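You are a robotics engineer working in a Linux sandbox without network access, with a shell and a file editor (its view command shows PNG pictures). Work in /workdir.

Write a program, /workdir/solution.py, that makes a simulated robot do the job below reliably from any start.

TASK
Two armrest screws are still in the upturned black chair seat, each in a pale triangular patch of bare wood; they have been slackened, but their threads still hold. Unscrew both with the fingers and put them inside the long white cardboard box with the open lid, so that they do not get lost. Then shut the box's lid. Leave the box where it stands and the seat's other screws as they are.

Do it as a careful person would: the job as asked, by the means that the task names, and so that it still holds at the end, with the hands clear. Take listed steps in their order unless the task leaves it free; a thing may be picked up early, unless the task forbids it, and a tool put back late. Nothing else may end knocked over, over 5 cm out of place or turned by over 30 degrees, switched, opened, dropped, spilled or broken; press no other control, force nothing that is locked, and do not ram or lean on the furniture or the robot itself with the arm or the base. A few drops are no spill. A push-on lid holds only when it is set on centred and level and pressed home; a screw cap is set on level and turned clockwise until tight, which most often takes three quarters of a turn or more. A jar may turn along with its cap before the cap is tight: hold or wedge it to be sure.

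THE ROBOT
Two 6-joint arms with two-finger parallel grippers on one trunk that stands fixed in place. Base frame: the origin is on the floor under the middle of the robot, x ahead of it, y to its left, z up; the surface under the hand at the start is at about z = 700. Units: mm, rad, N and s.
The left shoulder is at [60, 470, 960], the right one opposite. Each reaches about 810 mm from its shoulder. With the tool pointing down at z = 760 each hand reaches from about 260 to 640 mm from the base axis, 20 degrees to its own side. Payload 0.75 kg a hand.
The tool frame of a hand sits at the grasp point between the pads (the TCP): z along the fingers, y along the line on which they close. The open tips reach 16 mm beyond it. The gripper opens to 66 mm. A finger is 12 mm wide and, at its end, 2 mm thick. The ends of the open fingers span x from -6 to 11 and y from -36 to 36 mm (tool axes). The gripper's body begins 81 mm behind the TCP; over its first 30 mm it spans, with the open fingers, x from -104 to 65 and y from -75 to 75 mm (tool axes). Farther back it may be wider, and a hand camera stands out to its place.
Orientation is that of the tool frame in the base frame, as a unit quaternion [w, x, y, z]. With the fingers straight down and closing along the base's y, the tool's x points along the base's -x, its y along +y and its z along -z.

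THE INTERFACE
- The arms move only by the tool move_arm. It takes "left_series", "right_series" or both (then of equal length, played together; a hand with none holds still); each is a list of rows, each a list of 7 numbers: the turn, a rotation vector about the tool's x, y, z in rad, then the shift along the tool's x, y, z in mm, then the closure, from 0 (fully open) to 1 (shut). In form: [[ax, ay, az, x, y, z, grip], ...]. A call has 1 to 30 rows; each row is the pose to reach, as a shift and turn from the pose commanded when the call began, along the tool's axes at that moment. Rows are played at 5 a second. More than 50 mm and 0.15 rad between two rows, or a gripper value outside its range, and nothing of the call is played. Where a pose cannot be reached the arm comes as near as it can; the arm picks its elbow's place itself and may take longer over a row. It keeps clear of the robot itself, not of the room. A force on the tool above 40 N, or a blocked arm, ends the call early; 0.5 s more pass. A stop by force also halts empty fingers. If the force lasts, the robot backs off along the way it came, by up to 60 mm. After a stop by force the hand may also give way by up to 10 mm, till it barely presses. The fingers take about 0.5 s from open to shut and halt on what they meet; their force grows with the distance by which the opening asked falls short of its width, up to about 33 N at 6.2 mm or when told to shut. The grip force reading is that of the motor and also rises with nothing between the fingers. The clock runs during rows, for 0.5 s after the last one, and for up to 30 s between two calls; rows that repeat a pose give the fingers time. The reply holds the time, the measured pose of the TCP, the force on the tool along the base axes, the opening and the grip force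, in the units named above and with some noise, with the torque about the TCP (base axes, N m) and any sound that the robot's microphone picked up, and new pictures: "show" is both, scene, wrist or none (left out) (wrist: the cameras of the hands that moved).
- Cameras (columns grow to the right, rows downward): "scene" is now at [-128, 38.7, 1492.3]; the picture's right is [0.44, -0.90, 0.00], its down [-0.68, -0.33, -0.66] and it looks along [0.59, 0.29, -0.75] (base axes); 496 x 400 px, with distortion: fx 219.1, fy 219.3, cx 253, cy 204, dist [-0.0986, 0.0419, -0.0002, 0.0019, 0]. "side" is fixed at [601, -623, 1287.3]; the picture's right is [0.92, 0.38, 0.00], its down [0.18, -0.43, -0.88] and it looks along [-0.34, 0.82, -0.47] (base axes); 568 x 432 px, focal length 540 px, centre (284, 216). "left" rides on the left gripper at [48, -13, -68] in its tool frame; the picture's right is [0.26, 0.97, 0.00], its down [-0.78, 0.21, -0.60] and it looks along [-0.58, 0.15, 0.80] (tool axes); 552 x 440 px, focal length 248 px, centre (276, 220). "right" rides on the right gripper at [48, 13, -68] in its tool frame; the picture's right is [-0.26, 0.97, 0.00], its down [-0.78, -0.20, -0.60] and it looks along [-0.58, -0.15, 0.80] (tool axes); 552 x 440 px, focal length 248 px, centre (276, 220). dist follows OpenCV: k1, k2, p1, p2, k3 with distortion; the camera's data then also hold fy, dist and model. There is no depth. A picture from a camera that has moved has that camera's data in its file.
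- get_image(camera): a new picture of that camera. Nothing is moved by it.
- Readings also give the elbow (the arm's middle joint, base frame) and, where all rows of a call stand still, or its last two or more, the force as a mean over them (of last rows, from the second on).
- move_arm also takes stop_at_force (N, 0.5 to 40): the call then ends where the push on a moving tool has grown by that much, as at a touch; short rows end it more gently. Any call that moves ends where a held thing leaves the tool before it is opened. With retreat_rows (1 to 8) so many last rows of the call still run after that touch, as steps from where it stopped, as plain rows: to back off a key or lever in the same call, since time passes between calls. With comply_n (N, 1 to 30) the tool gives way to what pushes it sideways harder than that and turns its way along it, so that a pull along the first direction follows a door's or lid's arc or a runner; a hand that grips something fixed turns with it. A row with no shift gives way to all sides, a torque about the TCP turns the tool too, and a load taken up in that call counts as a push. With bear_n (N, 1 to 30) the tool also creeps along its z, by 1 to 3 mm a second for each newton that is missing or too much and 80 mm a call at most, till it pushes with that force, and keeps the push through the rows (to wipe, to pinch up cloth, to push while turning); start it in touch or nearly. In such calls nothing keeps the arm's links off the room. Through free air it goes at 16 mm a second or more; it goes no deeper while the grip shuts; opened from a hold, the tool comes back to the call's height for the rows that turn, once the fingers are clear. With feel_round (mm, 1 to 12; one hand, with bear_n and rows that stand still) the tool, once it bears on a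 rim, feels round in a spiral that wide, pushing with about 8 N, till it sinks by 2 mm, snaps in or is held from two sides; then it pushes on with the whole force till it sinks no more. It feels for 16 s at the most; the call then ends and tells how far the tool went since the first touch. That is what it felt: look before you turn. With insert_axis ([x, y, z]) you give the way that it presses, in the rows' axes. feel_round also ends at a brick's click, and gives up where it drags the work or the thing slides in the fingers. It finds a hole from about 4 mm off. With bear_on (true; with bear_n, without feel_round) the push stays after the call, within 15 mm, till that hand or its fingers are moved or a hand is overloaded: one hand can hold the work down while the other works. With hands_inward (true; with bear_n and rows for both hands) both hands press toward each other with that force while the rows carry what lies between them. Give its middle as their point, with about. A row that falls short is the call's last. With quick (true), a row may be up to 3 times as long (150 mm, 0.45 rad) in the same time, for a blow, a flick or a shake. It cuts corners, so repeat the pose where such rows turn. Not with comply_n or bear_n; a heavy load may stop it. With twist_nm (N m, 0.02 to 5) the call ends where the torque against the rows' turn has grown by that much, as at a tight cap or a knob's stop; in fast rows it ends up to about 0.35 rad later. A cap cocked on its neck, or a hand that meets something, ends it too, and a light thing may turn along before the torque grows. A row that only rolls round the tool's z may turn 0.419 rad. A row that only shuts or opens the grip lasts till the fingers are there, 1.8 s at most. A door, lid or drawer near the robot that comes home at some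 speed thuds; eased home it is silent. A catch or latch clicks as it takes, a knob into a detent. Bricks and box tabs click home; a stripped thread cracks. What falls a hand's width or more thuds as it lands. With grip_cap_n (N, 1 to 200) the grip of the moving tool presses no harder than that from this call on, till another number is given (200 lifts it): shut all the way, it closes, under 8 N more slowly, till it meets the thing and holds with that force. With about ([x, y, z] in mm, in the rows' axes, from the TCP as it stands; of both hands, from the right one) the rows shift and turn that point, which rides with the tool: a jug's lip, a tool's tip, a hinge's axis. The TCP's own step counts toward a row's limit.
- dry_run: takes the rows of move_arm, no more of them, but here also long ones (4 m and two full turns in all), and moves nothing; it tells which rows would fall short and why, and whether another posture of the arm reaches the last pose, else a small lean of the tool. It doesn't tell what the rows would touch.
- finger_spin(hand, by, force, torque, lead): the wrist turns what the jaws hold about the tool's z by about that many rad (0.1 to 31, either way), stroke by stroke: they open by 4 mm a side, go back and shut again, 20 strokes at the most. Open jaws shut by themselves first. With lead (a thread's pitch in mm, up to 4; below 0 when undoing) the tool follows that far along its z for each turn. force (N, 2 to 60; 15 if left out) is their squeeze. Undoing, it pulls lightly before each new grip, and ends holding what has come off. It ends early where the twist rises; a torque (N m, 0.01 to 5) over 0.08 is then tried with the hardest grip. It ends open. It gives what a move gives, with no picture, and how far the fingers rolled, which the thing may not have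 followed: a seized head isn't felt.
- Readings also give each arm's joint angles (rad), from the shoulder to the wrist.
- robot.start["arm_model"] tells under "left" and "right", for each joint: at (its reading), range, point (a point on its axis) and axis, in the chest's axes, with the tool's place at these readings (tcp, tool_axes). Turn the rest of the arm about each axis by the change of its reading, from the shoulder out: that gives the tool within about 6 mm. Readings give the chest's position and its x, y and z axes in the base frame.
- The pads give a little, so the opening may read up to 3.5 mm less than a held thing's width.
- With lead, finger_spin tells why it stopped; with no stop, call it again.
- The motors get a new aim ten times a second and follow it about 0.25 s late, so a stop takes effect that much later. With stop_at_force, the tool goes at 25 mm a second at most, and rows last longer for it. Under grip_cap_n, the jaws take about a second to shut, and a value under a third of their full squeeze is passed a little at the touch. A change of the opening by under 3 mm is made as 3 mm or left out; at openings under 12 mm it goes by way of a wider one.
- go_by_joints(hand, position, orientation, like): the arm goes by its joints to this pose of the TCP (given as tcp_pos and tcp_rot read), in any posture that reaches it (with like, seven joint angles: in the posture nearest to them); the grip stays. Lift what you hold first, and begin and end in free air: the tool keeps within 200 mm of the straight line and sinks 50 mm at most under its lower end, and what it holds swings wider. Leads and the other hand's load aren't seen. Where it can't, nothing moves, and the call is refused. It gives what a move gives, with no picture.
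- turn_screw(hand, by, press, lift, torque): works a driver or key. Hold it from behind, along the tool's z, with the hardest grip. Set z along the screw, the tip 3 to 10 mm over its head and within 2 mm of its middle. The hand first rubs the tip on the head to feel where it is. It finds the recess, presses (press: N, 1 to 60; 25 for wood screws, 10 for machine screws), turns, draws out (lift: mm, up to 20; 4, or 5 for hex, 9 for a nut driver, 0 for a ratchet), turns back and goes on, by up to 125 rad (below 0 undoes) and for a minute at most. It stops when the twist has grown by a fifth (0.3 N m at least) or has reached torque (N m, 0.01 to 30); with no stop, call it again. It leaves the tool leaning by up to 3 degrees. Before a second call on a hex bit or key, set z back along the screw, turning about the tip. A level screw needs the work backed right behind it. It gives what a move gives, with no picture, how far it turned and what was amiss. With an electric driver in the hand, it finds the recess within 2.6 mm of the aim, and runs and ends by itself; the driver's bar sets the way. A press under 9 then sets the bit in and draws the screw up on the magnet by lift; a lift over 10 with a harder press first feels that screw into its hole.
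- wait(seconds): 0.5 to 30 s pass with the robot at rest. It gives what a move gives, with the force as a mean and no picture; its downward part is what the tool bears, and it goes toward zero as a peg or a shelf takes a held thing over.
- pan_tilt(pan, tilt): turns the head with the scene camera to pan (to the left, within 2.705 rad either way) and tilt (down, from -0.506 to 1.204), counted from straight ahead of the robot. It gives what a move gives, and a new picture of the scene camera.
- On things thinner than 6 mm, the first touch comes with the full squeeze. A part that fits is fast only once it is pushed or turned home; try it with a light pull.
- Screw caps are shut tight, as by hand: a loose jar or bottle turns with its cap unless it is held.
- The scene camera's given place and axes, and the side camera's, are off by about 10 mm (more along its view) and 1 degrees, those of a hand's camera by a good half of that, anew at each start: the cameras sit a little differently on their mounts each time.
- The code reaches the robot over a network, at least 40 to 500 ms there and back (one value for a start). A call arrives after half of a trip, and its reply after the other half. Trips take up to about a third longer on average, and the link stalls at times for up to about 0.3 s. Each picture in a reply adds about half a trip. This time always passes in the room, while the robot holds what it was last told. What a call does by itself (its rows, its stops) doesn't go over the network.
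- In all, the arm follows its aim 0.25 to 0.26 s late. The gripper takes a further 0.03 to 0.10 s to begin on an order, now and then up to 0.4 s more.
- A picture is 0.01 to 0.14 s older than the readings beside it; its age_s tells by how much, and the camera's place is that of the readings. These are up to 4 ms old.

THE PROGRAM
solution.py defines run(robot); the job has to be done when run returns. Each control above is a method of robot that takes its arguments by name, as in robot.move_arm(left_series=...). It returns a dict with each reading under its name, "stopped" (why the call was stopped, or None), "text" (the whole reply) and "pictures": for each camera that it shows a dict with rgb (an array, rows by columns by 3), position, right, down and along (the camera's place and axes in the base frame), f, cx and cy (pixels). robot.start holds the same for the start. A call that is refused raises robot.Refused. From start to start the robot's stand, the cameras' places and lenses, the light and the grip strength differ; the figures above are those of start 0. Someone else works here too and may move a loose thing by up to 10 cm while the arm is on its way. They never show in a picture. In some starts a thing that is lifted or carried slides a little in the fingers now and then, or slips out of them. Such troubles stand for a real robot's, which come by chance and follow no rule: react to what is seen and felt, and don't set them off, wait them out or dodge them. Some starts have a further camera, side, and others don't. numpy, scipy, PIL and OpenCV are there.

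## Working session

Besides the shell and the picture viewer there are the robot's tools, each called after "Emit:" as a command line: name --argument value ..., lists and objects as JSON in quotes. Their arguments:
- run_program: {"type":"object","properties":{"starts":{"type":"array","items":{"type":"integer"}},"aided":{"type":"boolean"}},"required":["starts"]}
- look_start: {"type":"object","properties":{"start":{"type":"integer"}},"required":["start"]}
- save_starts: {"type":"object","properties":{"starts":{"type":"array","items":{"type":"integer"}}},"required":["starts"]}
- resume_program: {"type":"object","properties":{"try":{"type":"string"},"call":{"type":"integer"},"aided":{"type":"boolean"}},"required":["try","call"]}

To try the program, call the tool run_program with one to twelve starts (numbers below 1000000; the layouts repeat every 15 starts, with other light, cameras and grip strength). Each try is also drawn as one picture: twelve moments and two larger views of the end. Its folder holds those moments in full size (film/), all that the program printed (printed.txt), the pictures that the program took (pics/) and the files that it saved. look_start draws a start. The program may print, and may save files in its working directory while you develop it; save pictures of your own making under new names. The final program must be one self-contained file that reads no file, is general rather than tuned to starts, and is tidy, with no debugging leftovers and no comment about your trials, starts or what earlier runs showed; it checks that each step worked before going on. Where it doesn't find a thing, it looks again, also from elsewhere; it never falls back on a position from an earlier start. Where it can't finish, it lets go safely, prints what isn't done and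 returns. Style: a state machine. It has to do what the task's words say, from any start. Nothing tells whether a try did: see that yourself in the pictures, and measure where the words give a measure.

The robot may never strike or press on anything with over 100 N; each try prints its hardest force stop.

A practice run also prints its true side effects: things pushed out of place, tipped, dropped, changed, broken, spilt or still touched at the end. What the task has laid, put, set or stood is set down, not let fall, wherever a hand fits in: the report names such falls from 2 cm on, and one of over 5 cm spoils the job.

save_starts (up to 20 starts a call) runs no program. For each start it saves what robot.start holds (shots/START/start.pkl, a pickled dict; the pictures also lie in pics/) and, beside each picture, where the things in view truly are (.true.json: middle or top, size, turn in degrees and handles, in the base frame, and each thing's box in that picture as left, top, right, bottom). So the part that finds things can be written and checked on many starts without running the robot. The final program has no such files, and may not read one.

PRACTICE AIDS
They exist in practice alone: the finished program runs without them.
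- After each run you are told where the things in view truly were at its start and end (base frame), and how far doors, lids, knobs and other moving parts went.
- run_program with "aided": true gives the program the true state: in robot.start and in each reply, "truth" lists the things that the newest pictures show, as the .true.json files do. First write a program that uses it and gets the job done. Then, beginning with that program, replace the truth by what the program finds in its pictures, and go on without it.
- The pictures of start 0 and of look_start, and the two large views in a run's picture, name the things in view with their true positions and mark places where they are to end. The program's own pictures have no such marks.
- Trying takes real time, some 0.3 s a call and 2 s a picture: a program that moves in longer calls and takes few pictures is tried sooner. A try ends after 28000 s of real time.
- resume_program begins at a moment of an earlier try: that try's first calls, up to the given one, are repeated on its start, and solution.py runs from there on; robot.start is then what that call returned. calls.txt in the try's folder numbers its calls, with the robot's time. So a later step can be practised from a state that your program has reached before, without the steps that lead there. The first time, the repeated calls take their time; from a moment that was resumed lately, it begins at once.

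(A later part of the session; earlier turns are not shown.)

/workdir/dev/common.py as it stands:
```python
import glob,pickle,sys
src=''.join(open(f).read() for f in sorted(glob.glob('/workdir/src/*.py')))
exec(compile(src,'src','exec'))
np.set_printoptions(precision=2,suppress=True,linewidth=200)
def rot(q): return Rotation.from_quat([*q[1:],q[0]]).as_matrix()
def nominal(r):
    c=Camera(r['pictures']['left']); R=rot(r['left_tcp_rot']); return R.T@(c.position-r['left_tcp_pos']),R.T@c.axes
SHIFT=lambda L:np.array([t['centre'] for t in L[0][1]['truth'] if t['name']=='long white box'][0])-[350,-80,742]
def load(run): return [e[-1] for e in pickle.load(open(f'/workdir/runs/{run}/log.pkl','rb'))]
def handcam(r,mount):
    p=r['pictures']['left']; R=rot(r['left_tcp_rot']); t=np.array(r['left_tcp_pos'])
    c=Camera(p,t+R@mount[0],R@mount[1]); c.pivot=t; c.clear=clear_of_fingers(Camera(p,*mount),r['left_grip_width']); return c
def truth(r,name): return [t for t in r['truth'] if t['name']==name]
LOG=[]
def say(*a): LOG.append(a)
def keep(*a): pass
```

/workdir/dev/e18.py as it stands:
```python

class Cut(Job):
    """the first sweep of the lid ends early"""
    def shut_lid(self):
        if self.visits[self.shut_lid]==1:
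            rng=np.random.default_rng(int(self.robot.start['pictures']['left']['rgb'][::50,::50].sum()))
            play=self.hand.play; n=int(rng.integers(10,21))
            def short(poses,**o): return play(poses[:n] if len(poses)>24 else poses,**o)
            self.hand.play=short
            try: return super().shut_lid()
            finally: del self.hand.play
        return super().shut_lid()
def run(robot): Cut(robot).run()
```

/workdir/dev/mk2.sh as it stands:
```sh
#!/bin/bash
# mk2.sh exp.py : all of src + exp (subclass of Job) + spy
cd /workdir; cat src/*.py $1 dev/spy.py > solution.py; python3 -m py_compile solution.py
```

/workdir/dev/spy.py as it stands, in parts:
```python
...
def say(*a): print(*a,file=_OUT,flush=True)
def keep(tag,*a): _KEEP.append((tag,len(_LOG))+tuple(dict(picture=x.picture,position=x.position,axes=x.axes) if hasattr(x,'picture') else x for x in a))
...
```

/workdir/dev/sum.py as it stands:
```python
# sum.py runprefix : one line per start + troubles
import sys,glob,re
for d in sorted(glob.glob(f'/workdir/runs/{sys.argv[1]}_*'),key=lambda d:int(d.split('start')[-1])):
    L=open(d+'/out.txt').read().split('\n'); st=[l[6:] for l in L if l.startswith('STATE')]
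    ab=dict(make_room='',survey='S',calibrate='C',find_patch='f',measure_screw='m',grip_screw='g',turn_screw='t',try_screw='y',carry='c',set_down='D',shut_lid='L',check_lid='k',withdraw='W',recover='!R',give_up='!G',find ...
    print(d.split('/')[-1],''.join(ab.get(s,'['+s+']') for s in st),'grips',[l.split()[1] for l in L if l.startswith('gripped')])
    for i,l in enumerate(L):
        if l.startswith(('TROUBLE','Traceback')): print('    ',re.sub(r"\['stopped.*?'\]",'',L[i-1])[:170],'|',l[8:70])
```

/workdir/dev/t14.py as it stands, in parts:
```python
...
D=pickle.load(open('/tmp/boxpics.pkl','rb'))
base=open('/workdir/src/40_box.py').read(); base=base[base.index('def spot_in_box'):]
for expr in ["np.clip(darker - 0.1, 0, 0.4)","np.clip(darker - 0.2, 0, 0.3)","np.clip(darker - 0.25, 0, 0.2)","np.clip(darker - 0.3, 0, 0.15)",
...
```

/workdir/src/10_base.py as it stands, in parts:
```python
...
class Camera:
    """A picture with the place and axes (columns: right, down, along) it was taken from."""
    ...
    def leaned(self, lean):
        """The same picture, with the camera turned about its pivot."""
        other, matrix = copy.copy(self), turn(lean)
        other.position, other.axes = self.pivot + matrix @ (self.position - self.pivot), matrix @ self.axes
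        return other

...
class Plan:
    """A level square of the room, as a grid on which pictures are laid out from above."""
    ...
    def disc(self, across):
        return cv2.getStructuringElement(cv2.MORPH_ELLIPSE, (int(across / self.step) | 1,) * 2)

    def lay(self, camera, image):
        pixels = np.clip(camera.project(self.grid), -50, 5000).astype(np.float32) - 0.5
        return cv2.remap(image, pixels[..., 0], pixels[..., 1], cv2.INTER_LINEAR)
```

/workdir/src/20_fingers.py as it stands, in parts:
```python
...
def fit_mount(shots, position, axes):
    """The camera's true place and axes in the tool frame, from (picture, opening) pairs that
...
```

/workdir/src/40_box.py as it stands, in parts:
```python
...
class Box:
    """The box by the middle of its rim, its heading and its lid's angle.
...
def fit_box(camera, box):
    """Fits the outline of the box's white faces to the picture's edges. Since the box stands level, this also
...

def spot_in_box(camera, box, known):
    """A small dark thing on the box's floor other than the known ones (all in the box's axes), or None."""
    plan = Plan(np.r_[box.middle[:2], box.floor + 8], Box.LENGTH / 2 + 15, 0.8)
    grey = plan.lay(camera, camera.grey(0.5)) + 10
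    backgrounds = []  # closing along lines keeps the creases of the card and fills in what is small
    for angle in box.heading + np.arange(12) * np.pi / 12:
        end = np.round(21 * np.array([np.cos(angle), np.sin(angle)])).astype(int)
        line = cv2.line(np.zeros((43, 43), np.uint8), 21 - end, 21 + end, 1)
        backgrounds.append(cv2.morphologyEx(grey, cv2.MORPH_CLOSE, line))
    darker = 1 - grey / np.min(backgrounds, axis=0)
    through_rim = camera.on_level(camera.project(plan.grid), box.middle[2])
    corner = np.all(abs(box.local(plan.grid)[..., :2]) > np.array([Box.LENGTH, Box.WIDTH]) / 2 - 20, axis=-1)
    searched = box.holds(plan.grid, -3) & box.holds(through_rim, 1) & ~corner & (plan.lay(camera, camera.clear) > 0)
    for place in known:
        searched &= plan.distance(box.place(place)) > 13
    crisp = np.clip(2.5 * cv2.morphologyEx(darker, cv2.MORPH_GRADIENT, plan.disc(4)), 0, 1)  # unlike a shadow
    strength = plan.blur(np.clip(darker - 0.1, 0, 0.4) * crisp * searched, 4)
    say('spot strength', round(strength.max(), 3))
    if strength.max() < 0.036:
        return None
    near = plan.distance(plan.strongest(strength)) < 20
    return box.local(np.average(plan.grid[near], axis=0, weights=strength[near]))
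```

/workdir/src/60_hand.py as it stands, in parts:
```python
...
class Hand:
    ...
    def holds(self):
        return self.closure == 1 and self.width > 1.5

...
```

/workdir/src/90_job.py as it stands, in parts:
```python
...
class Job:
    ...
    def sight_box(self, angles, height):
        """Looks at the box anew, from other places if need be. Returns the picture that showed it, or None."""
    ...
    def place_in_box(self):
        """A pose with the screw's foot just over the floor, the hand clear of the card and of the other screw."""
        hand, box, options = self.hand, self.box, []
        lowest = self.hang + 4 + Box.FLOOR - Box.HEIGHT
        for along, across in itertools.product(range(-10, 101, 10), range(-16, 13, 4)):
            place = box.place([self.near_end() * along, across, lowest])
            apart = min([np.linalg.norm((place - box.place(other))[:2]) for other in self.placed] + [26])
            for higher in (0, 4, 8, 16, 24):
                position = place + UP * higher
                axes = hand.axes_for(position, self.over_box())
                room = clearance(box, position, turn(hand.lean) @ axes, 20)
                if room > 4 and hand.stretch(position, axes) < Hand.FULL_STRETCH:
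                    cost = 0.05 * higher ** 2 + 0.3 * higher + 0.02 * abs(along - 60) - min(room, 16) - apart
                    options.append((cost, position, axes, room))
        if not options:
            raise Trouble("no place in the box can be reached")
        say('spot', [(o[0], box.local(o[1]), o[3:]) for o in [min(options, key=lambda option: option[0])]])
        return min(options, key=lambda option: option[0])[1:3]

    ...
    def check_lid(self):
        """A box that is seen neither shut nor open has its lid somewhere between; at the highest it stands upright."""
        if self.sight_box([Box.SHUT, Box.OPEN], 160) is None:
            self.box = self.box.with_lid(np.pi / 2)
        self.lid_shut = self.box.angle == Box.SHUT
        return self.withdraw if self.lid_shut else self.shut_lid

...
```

View /tmp/m.png

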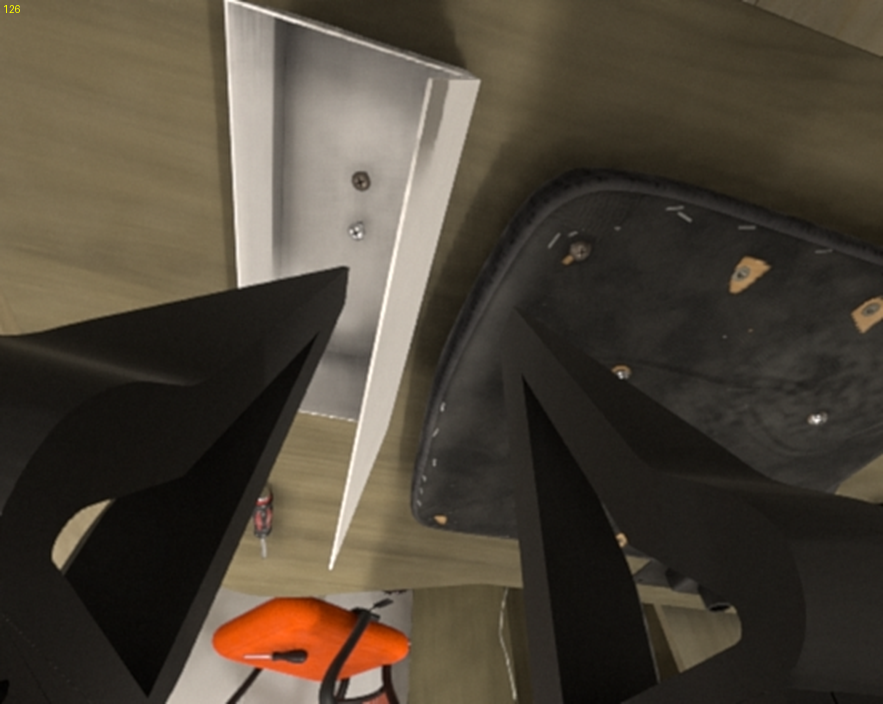

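```bash
cd /workdir && cat dev/spy.py | head -70; cat > dev/t18.py <<'EOF'
exec(open('/workdir/dev/common.py').read())
import os,re
for run in sorted(os.listdir('/workdir/runs')):
    if not re.match(r'0(2[2-9]|3)',run): continue
    try: K=pickle.load(open(f'/workdir/runs/{run}/keep.pkl','rb'))
    except Exception as e: continue
    out=open(f'/workdir/runs/{run}/out.txt').read()
    if 'STATE check_lid' not in out: continue
    print(run,len(K),[k[0] for k in K][-3:])
    break
print(K[-1][0], type(K[-1][1]))
EOF
python3 dev/t18.py
```

```text
import pickle as _pk, sys as _sys, traceback as _tb
np.set_printoptions(precision=1,suppress=True,linewidth=200)
_OUT=open('out.txt','w'); _LOG=[]; _KEEP=[]
def say(*a): print(*a,file=_OUT,flush=True)
def keep(tag,*a): _KEEP.append((tag,len(_LOG))+tuple(dict(picture=x.picture,position=x.position,axes=x.axes) if hasattr(x,'picture') else x for x in a))
_LAST={}
def _tr(r):
    out=[]
    T=r.get('truth') or []
    for name in ('armrest screw','long white box','long white box lid','chair seat'):
        v=[(*[int(c) for c in t['centre']],t.get('tilt',t.get('now'))) for t in T if t['name']==name]
        if v and v!=_LAST.get(name): out.append(f"{name.split()[-1]}{v}"); _LAST[name]=v
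    return ' '.join(out)
class Spy:
    def __init__(s,robot): s._r=robot; s.start=robot.start; s.Refused=robot.Refused; _LOG.append(('start',{},robot.start))
    def __getattr__(s,n):
        f=getattr(s._r,n)
        def g(**kw):
            r=f(**kw); _LOG.append((n,kw,r))
            fr=_sys._getframe(1); names=[]
            while fr and len(names)<6:
                if fr.f_code.co_name not in('send','play','run','_run','<module>','_run_code','_run_module_as_main'): names.append(fr.f_code.co_name)
                if fr.f_code.co_name=='_run': break
                fr=fr.f_back
            h='right' if 'right_series' in kw else 'left'
            extra=[l for l in r['text'].split('\n') if not l.startswith(('left_','right_','left joints','right joints','chest','head','time_s'))] if isinstance(r,dict) else r
            if isinstance(r,dict) and h+'_tcp_pos' in r:
                say(f"  #{len(_LOG)-1} {r['time_s']:.0f}s {'<'.join(names[:3])} {h[0]} {r[h+'_tcp_pos']} F{np.round(r[h+'_force']).astype(int)} w{r[h+'_grip_width']} f{r[h+'_finger_force']:.0f} q{r[h+'_joint angles'][-1]:.2f}",extra or '',_tr(r))
            else: say(f"  #{len(_LOG)-1} {n}",str(extra)[:300])
            return r
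        return g
_run=run
def run(robot):
    for side in ('left','right'):
        if side not in robot.start['pictures']: robot.start['pictures'].update(robot.get_image(camera=side)['pictures'])
    try: _run(Spy(robot))
    except Exception:
        say(_tb.format_exc()); raise
    finally:
        _pk.dump(_LOG,open('log.pkl','wb')); _pk.dump(_KEEP,open('keep.pkl','wb'))
024_start0 32 ['box2', 'box', 'box']
box <class 'int'>
```

```bash
cd /workdir && cat > dev/t18.py <<'EOF'
exec(open('/workdir/dev/common.py').read())
import os,re
def blankness(camera, box):
    plan = Plan(box.middle, 140, 1.0)
    grey = plan.lay(camera, camera.grey(0.7))
    face = box.holds(plan.grid, 7) & (cv2.erode(plan.lay(camera, camera.clear),plan.disc(5)) > 0)
    contrast = cv2.morphologyEx(grey, cv2.MORPH_GRADIENT, plan.disc(5)) / (cv2.dilate(grey, plan.disc(5)) + 10)
    c=contrast[face]
    return face.sum(), np.percentile(c,[50,90,97,99,100]), (c>0.1).mean(), (c>0.15).mean()
ims=[]
for run in sorted(os.listdir('/workdir/runs')):
    if not re.match(r'0(2[4-9]|3)',run): continue
    try: K=pickle.load(open(f'/workdir/runs/{run}/keep.pkl','rb'))
    except Exception as e: continue
    out=open(f'/workdir/runs/{run}/out.txt').read()
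    if 'STATE check_lid' not in out: continue
    line=[l for l in out.split('\n') if l.startswith('box ')][-1]
    if 'None' in line: continue
    v=eval(line[4:],dict(array=np.array))
    L=load(run); k=[k for k in K if k[0]=='box'][-1]
    r=L[k[1]-1]; d=k[2]
    R=rot(r['left_tcp_rot']); t=np.array(r['left_tcp_pos'])
    cam=Camera(d['picture'],d['position'],d['axes']); cam.pivot=t
    # mount: undo the lean approx via distance preserving
    m=eval([l for l in out.split('\n') if l.startswith('mount [')][-1][6:].replace('[ ','[').replace('  ',' ').replace('  ',' ').replace(' ]',']').replace('[ ','[').replace(' ',','))
    prev=[l for l in out.split('\n') if l.startswith(('box (','head ['))]
    nom=nominal(r)
    best=None
    mm=fit_mount([(d['picture'],r['left_grip_width'])],*nom) if False else None
    # the lean that carries the mount to this camera
    blue=cam.rgb.max(2)
    cam.clear=(cv2.dilate((blue<45).astype(np.uint8),np.ones((9,9),np.uint8))==0).astype(np.uint8)
    box=Box(np.r_[v[0],np.radians(v[1])])
    fit=fit_box(cam,box)
    if not fit: print(run,'nofit'); continue
    print(run,blankness(cam.leaned(fit[1]),fit[0]))
EOF
python3 dev/t18.py
```

```text
024_start0 (np.int64(14082), array([0.01, 0.02, 0.05, 0.65, 0.74]), np.float64(0.020309615111489845), np.float64(0.019173412867490414))
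024_start1 (np.int64(16572), array([0.01, 0.01, 0.01, 0.01, 0.48]), np.float64(0.00012068549360366884), np.float64(0.00012068549360366884))
024_start2 nofit
024_start3 (np.int64(15268), array([0.01, 0.01, 0.01, 0.02, 0.02]), np.float64(0.0), np.float64(0.0))
026_start0 (np.int64(14410), array([0.01, 0.02, 0.03, 0.45, 0.74]), np.float64(0.015197779319916725), np.float64(0.014295628036086052))
026_start18 (np.int64(16972), array([0.01, 0.01, 0.01, 0.02, 0.24]), np.float64(5.8920575064812635e-05), np.float64(5.8920575064812635e-05))
026_start4 (np.int64(14063), array([0.01, 0.02, 0.02, 0.02, 0.13]), np.float64(7.110858280594468e-05), np.float64(0.0))
026_start5 (np.int64(15593), array([0.01, 0.01, 0.01, 0.02, 0.45]), np.float64(0.00044891938690438016), np.float64(0.00044891938690438016))
026_start6 nofit
026_start7 (np.int64(16958), array([0.01, 0.01, 0.01, 0.01, 0.77]), np.float64(0.0028894916853402525), np.float64(0.002653614813067579))
027_start30 (np.int64(15404), array([0.01, 0.02, 0.03, 0.03, 0.04]), np.float64(0.0), np.float64(0.0))
027_start31 (np.int64(15759), array([0.01, 0.02, 0.02, 0.02, 0.48]), np.float64(0.00019036740909956216), np.float64(0.00012691160606637477))
027_start32 (np.int64(14084), array([0.01, 0.02, 0.02, 0.02, 0.48]), np.float64(7.100255609201931e-05), np.float64(7.100255609201931e-05))
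027_start33 (np.int64(15975), array([0.  , 0.  , 0.17, 0.7 , 0.77]), np.float64(0.03636932707355243), np.float64(0.03129890453834116))
027_start34 (np.int64(14351), array([0.02, 0.02, 0.03, 0.03, 0.04]), np.float64(0.0), np.float64(0.0))
027_start35 nofit
027_start36 (np.int64(15474), array([0.01, 0.01, 0.02, 0.02, 0.37]), np.float64(0.00019387359441644047), np.float64(0.00019387359441644047))
027_start37 (np.int64(14898), array([0.01, 0.02, 0.02, 0.02, 0.74]), np.float64(0.0027520472546650556), np.float64(0.002483554839575782))
027_start38 (np.int64(15583), array([0.01, 0.01, 0.01, 0.05, 0.77]), np.float64(0.008791631906564847), np.float64(0.008278251941217995))
027_start39 (np.int64(15480), array([0.01, 0.01, 0.01, 0.01, 0.02]), np.float64(0.0), np.float64(0.0))
027_start40 (np.int64(14402), array([0.01, 0.01, 0.01, 0.01, 0.02]), np.float64(0.0), np.float64(0.0))
027_start41 (np.int64(15890), array([0.01, 0.01, 0.01, 0.06, 0.76]), np.float64(0.008181246066708621), np.float64(0.007048458149779736))
028_start37 (np.int64(14914), array([0.01, 0.02, 0.02, 0.05, 0.74]), np.float64(0.006101649456886148), np.float64(0.0059004961780877024))
028_start38 (np.int64(15452), array([0.01, 0.01, 0.01, 0.13, 0.76]), np.float64(0.010419363189231168), np.float64(0.00983691431529899))
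028_start42 (np.int64(15044), array([0.02, 0.02, 0.03, 0.03, 0.03]), np.float64(0.0), np.float64(0.0))
028_start43 nofit
028_start44 (np.int64(14803), array([0.01, 0.01, 0.01, 0.05, 0.74]), np.float64(0.008444234276835777), np.float64(0.007768695534688915))
028_start45 (np.int64(15867), array([0.01, 0.02, 0.02, 0.47, 0.76]), np.float64(0.01714249700636541), np.float64(0.015566899855045063))
028_start46 (np.int64(15956), array([0.01, 0.01, 0.03, 0.54, 0.77]), np.float64(0.01836299824517423), np.float64(0.016106793682627223))
028_start47 (np.int64(17082), array([0.01, 0.02, 0.02, 0.02, 0.16]), np.float64(0.00017562346329469617), np.float64(0.00011708230886313078))
029_start37 (np.int64(14904), array([0.01, 0.02, 0.02, 0.06, 0.75]), np.float64(0.008722490606548578), np.float64(0.00811862587224906))
029_start38 (np.int64(15234), array([0.01, 0.01, 0.01, 0.06, 0.77]), np.float64(0.009058684521465145), np.float64(0.008467900748326113))
029_start42 (np.int64(14564), array([0.02, 0.02, 0.03, 0.03, 0.04]), np.float64(0.0), np.float64(0.0))
029_start43 nofit
029_start44 (np.int64(15412), array([0.01, 0.01, 0.04, 0.57, 0.76]), np.float64(0.018946275629379703), np.float64(0.01784323903451856))
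029_start45 (np.int64(15869), array([0.01, 0.02, 0.03, 0.13, 0.75]), np.float64(0.01083874220177705), np.float64(0.009767471170206063))
029_start46 (np.int64(16802), array([0.  , 0.01, 0.16, 0.7 , 0.78]), np.float64(0.03315081537912153), np.float64(0.03047256279014403))
029_start47 (np.int64(16946), array([0.01, 0.01, 0.02, 0.02, 0.48]), np.float64(0.00023604390416617492), np.float64(0.00023604390416617492))
031_start0 (np.int64(14061), array([0.01, 0.02, 0.02, 0.05, 0.73]), np.float64(0.008534243652656284), np.float64(0.007823056681601593))
031_start1 (np.int64(16555), array([0.01, 0.01, 0.01, 0.01, 0.3 ]), np.float64(6.040471156750227e-05), np.float64(6.040471156750227e-05))
031_start2 nofit
032_start0 (np.int64(13979), array([0.01, 0.02, 0.03, 0.42, 0.74]), np.float64(0.014307175048286715), np.float64(0.01359181629587238))
032_start1 (np.int64(17160), array([0.01, 0.01, 0.01, 0.01, 0.7 ]), np.float64(0.0013986013986013986), np.float64(0.0011655011655011655))
032_start2 (np.int64(15190), array([0.01, 0.02, 0.02, 0.03, 0.03]), np.float64(0.0), np.float64(0.0))
033_start0 (np.int64(14353), array([0.01, 0.02, 0.04, 0.57, 0.75]), np.float64(0.018045008012262245), np.float64(0.016999930328154392))
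033_start18 (np.int64(17236), array([0.01, 0.01, 0.01, 0.02, 0.03]), np.float64(0.0), np.float64(0.0))
033_start38 (np.int64(15710), array([0.01, 0.01, 0.01, 0.01, 0.52]), np.float64(0.00019096117122851687), np.float64(0.0001273074474856779))
033_start4 (np.int64(14664), array([0.01, 0.01, 0.02, 0.02, 0.49]), np.float64(0.00013638843426077467), np.float64(0.00013638843426077467))
033_start5 (np.int64(16896), array([0.01, 0.01, 0.01, 0.02, 0.45]), np.float64(0.0003551136363636364), np.float64(0.0002959280303030303))
033_start6 nofit
033_start7 (np.int64(18645), array([0.  , 0.01, 0.37, 0.74, 0.79]), np.float64(0.04290694556181282), np.float64(0.03877715205148834))
036_start0 (np.int64(14264), array([0.01, 0.02, 0.03, 0.49, 0.74]), np.float64(0.015773976444195176), np.float64(0.014862591138530567))
036_start18 (np.int64(17954), array([0.01, 0.01, 0.01, 0.02, 0.02]), np.float64(0.0), np.float64(0.0))
036_start44 (np.int64(15325), array([0.01, 0.01, 0.01, 0.05, 0.76]), np.float64(0.008221859706362153), np.float64(0.007699836867862969))
036_start45 (np.int64(16213), array([0.02, 0.02, 0.03, 0.03, 0.74]), np.float64(0.007586504656756923), np.float64(0.006537963362733609))
036_start6 nofit
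036_start7 (np.int64(17105), array([0.05, 0.25, 0.41, 0.48, 0.66]), np.float64(0.2782812043262204), np.float64(0.17912890967553347))
```

```bash
cd /workdir && python3 - <<'EOF'
p='src/40_box.py'; s=open(p).read()
s=s.replace('''def spot_in_box(camera, box, known):''','''def top_is_blank(camera, box):
    """Whether plain card fills the rim. A box with its lid on edge has the same outline, but creases within it."""
    plan = Plan(box.middle, Box.LENGTH / 2 + 15, 1.0)
    grey, disc = plan.lay(camera, camera.grey()) + 10, plan.disc(5)
    face = box.holds(plan.grid, 7) & (cv2.erode(plan.lay(camera, camera.clear), disc) > 0)
    contrast = 1 - cv2.erode(grey, disc) / cv2.dilate(grey, disc)
    say('blank', face.sum(), face.any() and np.percentile(contrast[face], 90))
    return face.any() and np.percentile(contrast[face], 90) < 0.08


def spot_in_box(camera, box, known):''')
open(p,'w').write(s)
p='src/90_job.py'; s=open(p).read()
s=s.replace('''        if self.sight_box([Box.SHUT, Box.OPEN], 160) is None:
            self.box''','''        camera = self.sight_box([Box.SHUT, Box.OPEN], 160)
        if camera is None or self.box.angle == Box.SHUT and not top_is_blank(camera, self.box):
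            self.box''')
s=s.replace("range(-10, 101, 10)","range(-10, 91, 10)")
open(p,'w').write(s)
EOF
grep -n "spot \[(" runs/036_*/out.txt runs/029_*/out.txt | cut -c1-140
```

```text
runs/036_start0/out.txt:79:spot [(np.float64(-32.23309363273859), array([-80.,   4., -43.]), (np.float64(12.233093632738587),))]
runs/036_start0/out.txt:164:spot [(np.float64(-30.199999999999985), array([-100.,   12.,  -47.]), (np.float64(6.999999999999986),))]
runs/036_start18/out.txt:78:spot [(np.float64(-32.4), array([-90.,  12., -47.]), (np.float64(9.0),))]
runs/036_start18/out.txt:169:spot [(np.float64(-31.564120228137902), array([-60.,  -4., -43.]), (np.float64(11.164120228137904),))]
runs/036_start44/out.txt:79:spot [(np.float64(-39.212418584227805), array([-50.,   0., -47.]), (np.float64(15.412418584227808),))]
runs/036_start44/out.txt:165:spot [(np.float64(-33.0), array([-80.,  -8., -43.]), (np.float64(12.999999999999998),))]
runs/036_start45/out.txt:78:spot [(np.float64(-32.31224879004824), array([-90.,  12., -47.]), (np.float64(8.912248790048237),))]
runs/036_start45/out.txt:171:spot [(np.float64(-32.20955577185812), array([-70.,   4., -43.]), (np.float64(12.009555771858121),))]
runs/036_start6/out.txt:75:spot [(np.float64(-31.937041346191357), array([-90.,   8., -47.]), (np.float64(8.537041346191359),))]
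runs/036_start6/out.txt:179:spot [(np.float64(-31.039570755589704), array([-60.,  -4., -43.]), (np.float64(10.639570755589704),))]
runs/036_start7/out.txt:84:spot [(-41.8, array([-50.,  -4., -51.]), (np.float64(17.00000000000003),))]
runs/036_start7/out.txt:167:spot [(-41.0, array([-10.,  -4., -51.]), (np.float64(17.5),))]
runs/029_start37/out.txt:80:spot [(-41.8, array([-50.,  -4., -51.]), (np.float64(17.000000000000014), 0))]
runs/029_start37/out.txt:172:spot [(-41.2, array([-20.,  -4., -51.]), (np.float64(17.500000000000014), 0))]
runs/029_start38/out.txt:88:spot [(-41.8, array([-50.,  -0., -51.]), (np.float64(16.146119516480553), 0))]
runs/029_start38/out.txt:193:spot [(-40.657522203923065, array([-80.,  -4., -51.]), (np.float64(17.499999999999993), 3.141592653589793))]
runs/029_start42/out.txt:84:spot [(-41.8, array([-50.,  -0., -51.]), (np.float64(16.14741329386719), 0))]
runs/029_start42/out.txt:173:spot [(-40.657522203923065, array([-80.,  -4., -51.]), (np.float64(17.500000000000014), 3.141592653589793))]
runs/029_start43/out.txt:81:spot [(-41.057522203923064, array([-60.,  -4., -51.]), (np.float64(17.05166989708815), 3.141592653589793))]
runs/029_start43/out.txt:173:spot [(np.float64(-40.252511969044875), array([-80.,   0., -51.]), (np.float64(17.230762113533153), 3.141592653
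runs/029_start44/out.txt:84:spot [(-40.85752220392306, array([-70.,  -4., -51.]), (np.float64(17.12308874279821), 3.141592653589793))]
runs/029_start44/out.txt:173:spot [(np.float64(-36.7101455636055), array([-40.,  -8., -47.]), (np.float64(13.1101455636055), 0))]
runs/029_start45/out.txt:89:spot [(np.float64(-34.21898681934688), array([-90.,   4., -47.]), (np.float64(11.761464615423819), 3.14159265358
runs/029_start45/out.txt:189:spot [(np.float64(-31.87088304293993), array([-60.,   0., -43.]), (np.float64(11.470883042939931), 0))]
runs/029_start46/out.txt:83:spot [(-41.8, array([-50.,  -4., -51.]), (np.float64(17.0), 0))]
runs/029_start46/out.txt:171:spot [(-41.2, array([-20.,  -4., -51.]), (np.float64(17.500000000000007), 0))]
runs/029_start47/out.txt:84:spot [(-41.8, array([-50.,  -4., -51.]), (np.float64(16.999999999999986), 0))]
runs/029_start47/out.txt:174:spot [(-40.657522203923065, array([-80.,  -4., -51.]), (np.float64(17.49999999999998), 3.141592653589793))]
```

```bash
cd /workdir && dev/mk2.sh dev/e18.py && echo ok
```

```text
ok
```

Emit:
run_program --starts '[7,0,45,37,6,22]' --aided true

```text
start 7: the program ran to its end; ended at 275 s after 147 calls; force stops 0; side effects: none; picture: runs/037_start7/film.png
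truly, at the start (base frame, mm): chair seat middle [512.0, 346.0, 728.0], turned -90.0 degrees; long white box lid middle [400.0, 129.0, 814.0], turned to 150.0 degrees (shut 0.0, open 150.0); long white box middle [400.0, 20.0, 742.0], turned 0.0 degrees; plate screw middle [443.0, 465.0, 750.0], turned -90.0 degrees; armrest screw middle [337.0, 410.0, 762.0], turned -90.0 degrees; plate screw middle [443.0, 260.0, 750.0], turned -90.0 degrees; plate screw middle [585.0, 465.0, 750.0], turned -90.0 degrees; plate screw middle [585.0, 260.0, 750.0], turned -90.0 degrees
truly, at the end (base frame, mm): chair seat middle [512.0, 346.0, 728.0], turned -90.0 degrees; long white box lid middle [400.0, 18.0, 785.0], turned to -0.0 degrees (shut 0.0, open 150.0); plate screw middle [442.0, 465.0, 750.0], turned -90.0 degrees; plate screw middle [442.0, 260.0, 750.0], turned -90.0 degrees; plate screw middle [584.0, 260.0, 750.0], turned -90.0 degrees; corner screw middle [350.0, 176.0, 750.0], turned -90.0 degrees
truly, parts that move: long white box lid turns from 0 (shut) to 150 (open) degrees: 150 at the start, -0 to 150 on the way, -0 at the end; tilt lock lever slides from 0 (shut) to 20 (open) mm: 0 at the start, 0 to 0 on the way, 0 at the end

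start 0: the program ran to its end; ended at 284 s after 162 calls; force stops 0; side effects: none; picture: runs/037_start0/film.png
truly, at the start (base frame, mm): chair seat middle [463.0, 246.0, 728.0], turned -90.0 degrees; long white box lid middle [350.0, 29.0, 814.0], turned to 150.0 degrees (shut 0.0, open 150.0); armrest screw middle [287.0, 195.0, 762.0], turned -90.0 degrees; armrest screw middle [287.0, 310.0, 762.0], turned -90.0 degrees; plate screw middle [393.0, 160.0, 750.0], turned -90.0 degrees; plate screw middle [393.0, 365.0, 750.0], turned -90.0 degrees; long white box middle [350.0, -80.0, 742.0], turned 0.0 degrees; plate screw middle [535.0, 160.0, 750.0], turned -90.0 degrees; plate screw middle [535.0, 365.0, 750.0], turned -90.0 degrees
truly, at the end (base frame, mm): chair seat middle [462.0, 246.0, 728.0], turned -90.0 degrees; long white box lid middle [350.0, -82.0, 785.0], turned to -0.0 degrees (shut 0.0, open 150.0); corner screw middle [299.0, 76.0, 750.0], turned -90.0 degrees; plate screw middle [534.0, 160.0, 750.0], turned -90.0 degrees; plate screw middle [535.0, 365.0, 750.0], turned -90.0 degrees
truly, parts that move: long white box lid turns from 0 (shut) to 150 (open) degrees: 150 at the start, -0 to 150 on the way, -0 at the end; tilt lock lever slides from 0 (shut) to 20 (open) mm: 0 at the start, 0 to 0 on the way, 0 at the end

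start 45: the program ran to its end; ended at 265 s after 164 calls; force stops 0; side effects: none; picture: runs/037_start45/film.png
truly, at the start (base frame, mm): chair seat middle [463.0, 246.0, 728.0], turned -90.0 degrees; long white box lid middle [350.0, 29.0, 814.0], turned to 150.0 degrees (shut 0.0, open 150.0); armrest screw middle [287.0, 195.0, 762.0], turned -90.0 degrees; plate screw middle [393.0, 160.0, 750.0], turned -90.0 degrees; long white box middle [350.0, -80.0, 742.0], turned 0.0 degrees; corner screw middle [300.0, 76.0, 750.0], turned -90.0 degrees; armrest screw middle [287.0, 310.0, 762.0], turned -90.0 degrees; plate screw middle [393.0, 365.0, 750.0], turned -90.0 degrees; plate screw middle [535.0, 160.0, 750.0], turned -90.0 degrees
truly, at the end (base frame, mm): chair seat middle [462.0, 246.0, 728.0], turned -90.0 degrees; long white box lid middle [350.0, -82.0, 785.0], turned to -0.0 degrees (shut 0.0, open 150.0); plate screw middle [392.0, 160.0, 750.0], turned -90.0 degrees; corner screw middle [299.0, 76.0, 750.0], turned -90.0 degrees; plate screw middle [392.0, 365.0, 750.0], turned -90.0 degrees; plate screw middle [534.0, 160.0, 750.0], turned -90.0 degrees; long white box middle [350.0, -80.0, 742.0], turned 0.0 degrees; armrest screw middle [303.0, -73.0, 714.0], turned 111.0 degrees; armrest screw middle [272.0, -77.0, 714.0], turned 106.0 degrees; plate screw middle [534.0, 365.0, 750.0], turned -90.0 degrees
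truly, parts that move: long white box lid turns from 0 (shut) to 150 (open) degrees: 150 at the start, -0 to 150 on the way, -0 at the end; tilt lock lever slides from 0 (shut) to 20 (open) mm: 0 at the start, 0 to 0 on the way, 0 at the end

start 37: the program ran to its end; ended at 260 s after 150 calls; force stops 0; side effects: none; picture: runs/037_start37/film.png
truly, at the start (base frame, mm): chair seat middle [513.0, 346.0, 728.0], turned -90.0 degrees; long white box lid middle [400.0, 129.0, 814.0], turned to 150.0 degrees (shut 0.0, open 150.0); armrest screw middle [337.0, 410.0, 762.0], turned -90.0 degrees; long white box middle [400.0, 20.0, 742.0], turned 0.0 degrees; armrest screw middle [337.0, 295.0, 762.0], turned -90.0 degrees; plate screw middle [443.0, 465.0, 750.0], turned -90.0 degrees; plate screw middle [443.0, 260.0, 750.0], turned -90.0 degrees; corner screw middle [350.0, 176.0, 750.0], turned -90.0 degrees; plate screw middle [585.0, 465.0, 750.0], turned -90.0 degrees; plate screw middle [585.0, 260.0, 750.0], turned -90.0 degrees
truly, at the end (base frame, mm): chair seat middle [512.0, 346.0, 728.0], turned -90.0 degrees; long white box lid middle [400.0, 18.0, 785.0], turned to -0.0 degrees (shut 0.0, open 150.0); plate screw middle [442.0, 465.0, 750.0], turned -90.0 degrees; corner screw middle [349.0, 176.0, 750.0], turned -90.0 degrees
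truly, parts that move: long white box lid turns from 0 (shut) to 150 (open) degrees: 150 at the start, -0 to 150 on the way, -0 at the end; tilt lock lever slides from 0 (shut) to 20 (open) mm: 0 at the start, 0 to 0 on the way, 0 at the end

start 6: the program ran to its end; ended at 266 s after 154 calls; force stops 0; side effects: none; picture: runs/037_start6/film.png
truly, at the start (base frame, mm): chair seat middle [463.0, 246.0, 728.0], turned -90.0 degrees; long white box lid middle [350.0, 29.0, 814.0], turned to 150.0 degrees (shut 0.0, open 150.0); plate screw middle [393.0, 160.0, 750.0], turned -90.0 degrees; armrest screw middle [287.0, 195.0, 762.0], turned -90.0 degrees; armrest screw middle [287.0, 310.0, 762.0], turned -90.0 degrees; plate screw middle [535.0, 160.0, 750.0], turned -90.0 degrees; plate screw middle [393.0, 365.0, 750.0], turned -90.0 degrees; long white box middle [350.0, -80.0, 742.0], turned 0.0 degrees
truly, at the end (base frame, mm): chair seat middle [463.0, 246.0, 728.0], turned -90.0 degrees; long white box lid middle [350.0, -84.0, 785.0], turned to -0.0 degrees (shut 0.0, open 150.0); corner screw middle [299.0, 76.0, 750.0], turned -90.0 degrees; plate screw middle [393.0, 365.0, 750.0], turned -90.0 degrees; long white box middle [350.0, -82.0, 742.0], turned 0.0 degrees
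truly, parts that move: long white box lid turns from 0 (shut) to 150 (open) degrees: 150 at the start, -0 to 150 on the way, -0 at the end; tilt lock lever slides from 0 (shut) to 20 (open) mm: 0 at the start, 0 to 0 on the way, 0 at the end

start 22: the program ran to its end; ended at 271 s after 141 calls; force stops 0; side effects: none; picture: runs/037_start22/film.png
truly, at the start (base frame, mm): chair seat middle [512.0, 346.0, 728.0], turned -90.0 degrees; long white box lid middle [400.0, 129.0, 814.0], turned to 150.0 degrees (shut 0.0, open 150.0); plate screw middle [443.0, 260.0, 750.0], turned -90.0 degrees; armrest screw middle [337.0, 295.0, 762.0], turned -90.0 degrees; armrest screw middle [337.0, 410.0, 762.0], turned -90.0 degrees; plate screw middle [443.0, 465.0, 750.0], turned -90.0 degrees; plate screw middle [585.0, 260.0, 750.0], turned -90.0 degrees; plate screw middle [585.0, 465.0, 750.0], turned -90.0 degrees; long white box middle [400.0, 20.0, 742.0], turned 0.0 degrees
truly, at the end (base frame, mm): chair seat middle [512.0, 346.0, 728.0], turned -90.0 degrees; long white box lid middle [400.0, 18.0, 785.0], turned to -0.0 degrees (shut 0.0, open 150.0); plate screw middle [442.0, 260.0, 750.0], turned -90.0 degrees; plate screw middle [442.0, 465.0, 750.0], turned -90.0 degrees; plate screw middle [584.0, 260.0, 750.0], turned -90.0 degrees; corner screw middle [349.0, 176.0, 750.0], turned -90.0 degrees; plate screw middle [584.0, 465.0, 750.0], turned -90.0 degrees; long white box middle [400.0, 20.0, 742.0], turned 0.0 degrees; armrest screw middle [380.0, 22.0, 714.0], turned 111.0 degrees
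truly, parts that move: long white box lid turns from 0 (shut) to 150 (open) degrees: 150 at the start, -0 to 150 on the way, -0 at the end; tilt lock lever slides from 0 (shut) to 20 (open) mm: 0 at the start, 0 to 0 on the way, 0 at the end
```

```bash
cd /workdir && for s in 7 0 45 37 6 22; do echo == $s; cat runs/037_start$s/printed.txt; grep -E "^blank|^spot \[|STATE (shut)|TROUBLE" runs/037_start$s/out.txt | cut -c1-160; done; python3 dev/sum.py 037; grep -n "set_down" runs/037_start6/out.txt | cut -c1-200
```

```text
== 7
spot [(-41.8, array([-50.,  -4., -51.]), (np.float64(16.999999999999986),))]
spot [(-41.0, array([-10.,  -4., -51.]), (np.float64(17.5),))]
STATE shut_lid
STATE shut_lid
blank 17342 0.008994954
== 0
spot [(np.float64(-32.31306058137422), array([-90.,  12., -47.]), (np.float64(8.913060581374225),))]
spot [(np.float64(-30.674202386567593), array([-90., -16., -47.]), (np.float64(7.274202386567595),))]
STATE shut_lid
STATE shut_lid
blank 14224 0.020861637
== 45
spot [(np.float64(-32.35126097010391), array([-80.,   4., -43.]), (np.float64(12.351260970103908),))]
spot [(np.float64(-29.434123630570625), array([-50.,   8., -47.]), (np.float64(5.634123630570624),))]
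STATE shut_lid
blank 15131 0.11668205
STATE shut_lid
blank 14238 0.016556429
== 37
spot [(-41.8, array([-50.,  -4., -51.]), (np.float64(17.000000000000014),))]
spot [(-41.2, array([-20.,  -4., -51.]), (np.float64(17.499999999999993),))]
STATE shut_lid
STATE shut_lid
blank 14966 0.01999414
== 6
spot [(np.float64(-31.943850112200515), array([-90.,   8., -47.]), (np.float64(8.543850112200516),))]
spot [(np.float64(-31.76977763461059), array([-60.,   8., -47.]), (np.float64(7.769777634610591),))]
STATE shut_lid
STATE shut_lid
blank 18407 0.009079742
== 22
spot [(-41.8, array([-50.,  -4., -51.]), (np.float64(16.99999999999997),))]
spot [(-41.2, array([-20.,  -4., -51.]), (np.float64(17.5),))]
STATE shut_lid
blank 14454 0.094421245
STATE shut_lid
blank 16427 0.012400542
037_start0 SCfmgtycDbfmgtycDbLkLkW grips ['11.3', '11.1']
037_start6 SCfmgtycDbfmgtycDbLkLkW grips ['10.9', '10.9']
037_start7 SCfmgtycDbfmgtycDbLkLkW grips ['12.6', '11.1']
037_start22 SCfmgtycDbfmgtycDbLkLkW grips ['12.6', '12.1']
037_start37 SCfmgtycDbfmgtycDbLkLkW grips ['12.5', '12.2']
037_start45 SCfmgtycDbfmgtycDbLkLkW grips ['11.2', '11.2']
82:STATE set_down
84:  #52 88s move<set_down l [261.0, -69.1, 861.3] F[-8 28  0] w10.9 f34 q1.20  screw[(261, -68, 845, 1), (287, 195, 762, 0)]
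85:  #53 89s move<set_down l [261.1, -73.3, 835.9] F[ 2 -7  4] w10.9 f33 q1.20  screw[(261, -72, 820, 2), (287, 195, 762, 0)]
86:  #54 91s settle<set_down l [259.9, -72.1, 826.6] F[  6 -15   2] w10.9 f33 q1.21  screw[(260, -71, 811, 2), (287, 195, 762, 0)]
87:  #55 92s settle<set_down l [258.6, -72.5, 825.5] F[ 0 -1 -1] w10.9 f33 q1.20  screw[(259, -71, 809, 1), (287, 195, 762, 0)]
88:  #56 95s move<set_down l [260.7, -75.5, 761.7] F[ 2 -8  5] w10.9 f33 q1.21  screw[(261, -74, 746, 2), (287, 195, 762, 0)]
89:  #57 96s settle<set_down l [260.8, -71.3, 750.6] F[-3  7  0] w10.9 f32 q1.21  screw[(261, -69, 735, 2), (287, 195, 762, 0)]
90:  #58 98s move<set_down l [261.0, -72.1, 741.6] F[-9 25  5] w10.9 f33 q1.21  screw[(262, -70, 726, 2), (287, 195, 762, 0)]
91:  #59 100s settle<set_down l [262.1, -73.5, 738.9] F[ 2 -6  0] w10.9 f33 q1.21  screw[(263, -72, 723, 2), (287, 195, 762, 0)]
92:  #60 101s move<open_to<set_down l [262.0, -73.1, 738.6] F[ 3 -8  1] w19.9 f0 q1.21  screw[(263, -71, 714, 0), (287, 195, 762, 0)]
93:  #61 104s move<set_down l [259.7, -65.6, 809.5] F[-1  5 -7] w19.9 f0 q1.20  
165:STATE set_down
167:  #105 176s move<set_down l [288.7, -71.6, 863.9] F[-11  28  -1] w10.9 f23 q1.15  screw[(289, -71, 847, 3), (263, -71, 714, 0)]
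168:  #106 177s move<set_down l [289.4, -74.8, 839.0] F[ 3 -6  5] w10.9 f23 q1.15  screw[(290, -74, 823, 4), (263, -71, 714, 0)]
169:  #107 179s settle<set_down l [288.4, -72.0, 826.9] F[ 1 -1 -2] w10.9 f23 q1.15  screw[(289, -71, 811, 3), (263, -71, 714, 0)]
170:  #108 180s settle<set_down l [289.3, -72.1, 829.5] F[-8 21 -4] w10.9 f23 q1.15  screw[(289, -71, 813, 3), (263, -71, 714, 0)]
171:  #109 183s move<set_down l [290.9, -76.8, 764.4] F[ 1 -3  5] w10.9 f23 q1.16  screw[(292, -76, 748, 4), (263, -71, 714, 0)]
172:  #110 184s settle<set_down l [290.1, -74.4, 754.5] F[-10  24   0] w10.9 f23 q1.16  screw[(291, -73, 738, 3), (263, -71, 714, 0)]
173:  #111 186s move<set_down l [291.0, -76.6, 748.9] F[0 1 4] w10.9 f23 q1.16  screw[(292, -76, 733, 4), (263, -71, 714, 0)]
174:  #112 187s settle<set_down l [290.4, -73.7, 738.9] F[-4 10  1] w10.9 f23 q1.16  screw[(292, -72, 723, 3), (263, -71, 714, 0)]
175:  #113 189s move<open_to<set_down l [290.9, -73.6, 739.1] F[-3  9  1] w19.9 f0 q1.16  screw[(292, -73, 714, 0), (263, -71, 714, 0)]
176:  #114 191s move<set_down l [289.5, -68.3, 813.8] F[-1  5 -8] w19.9 f0 q1.16  
```

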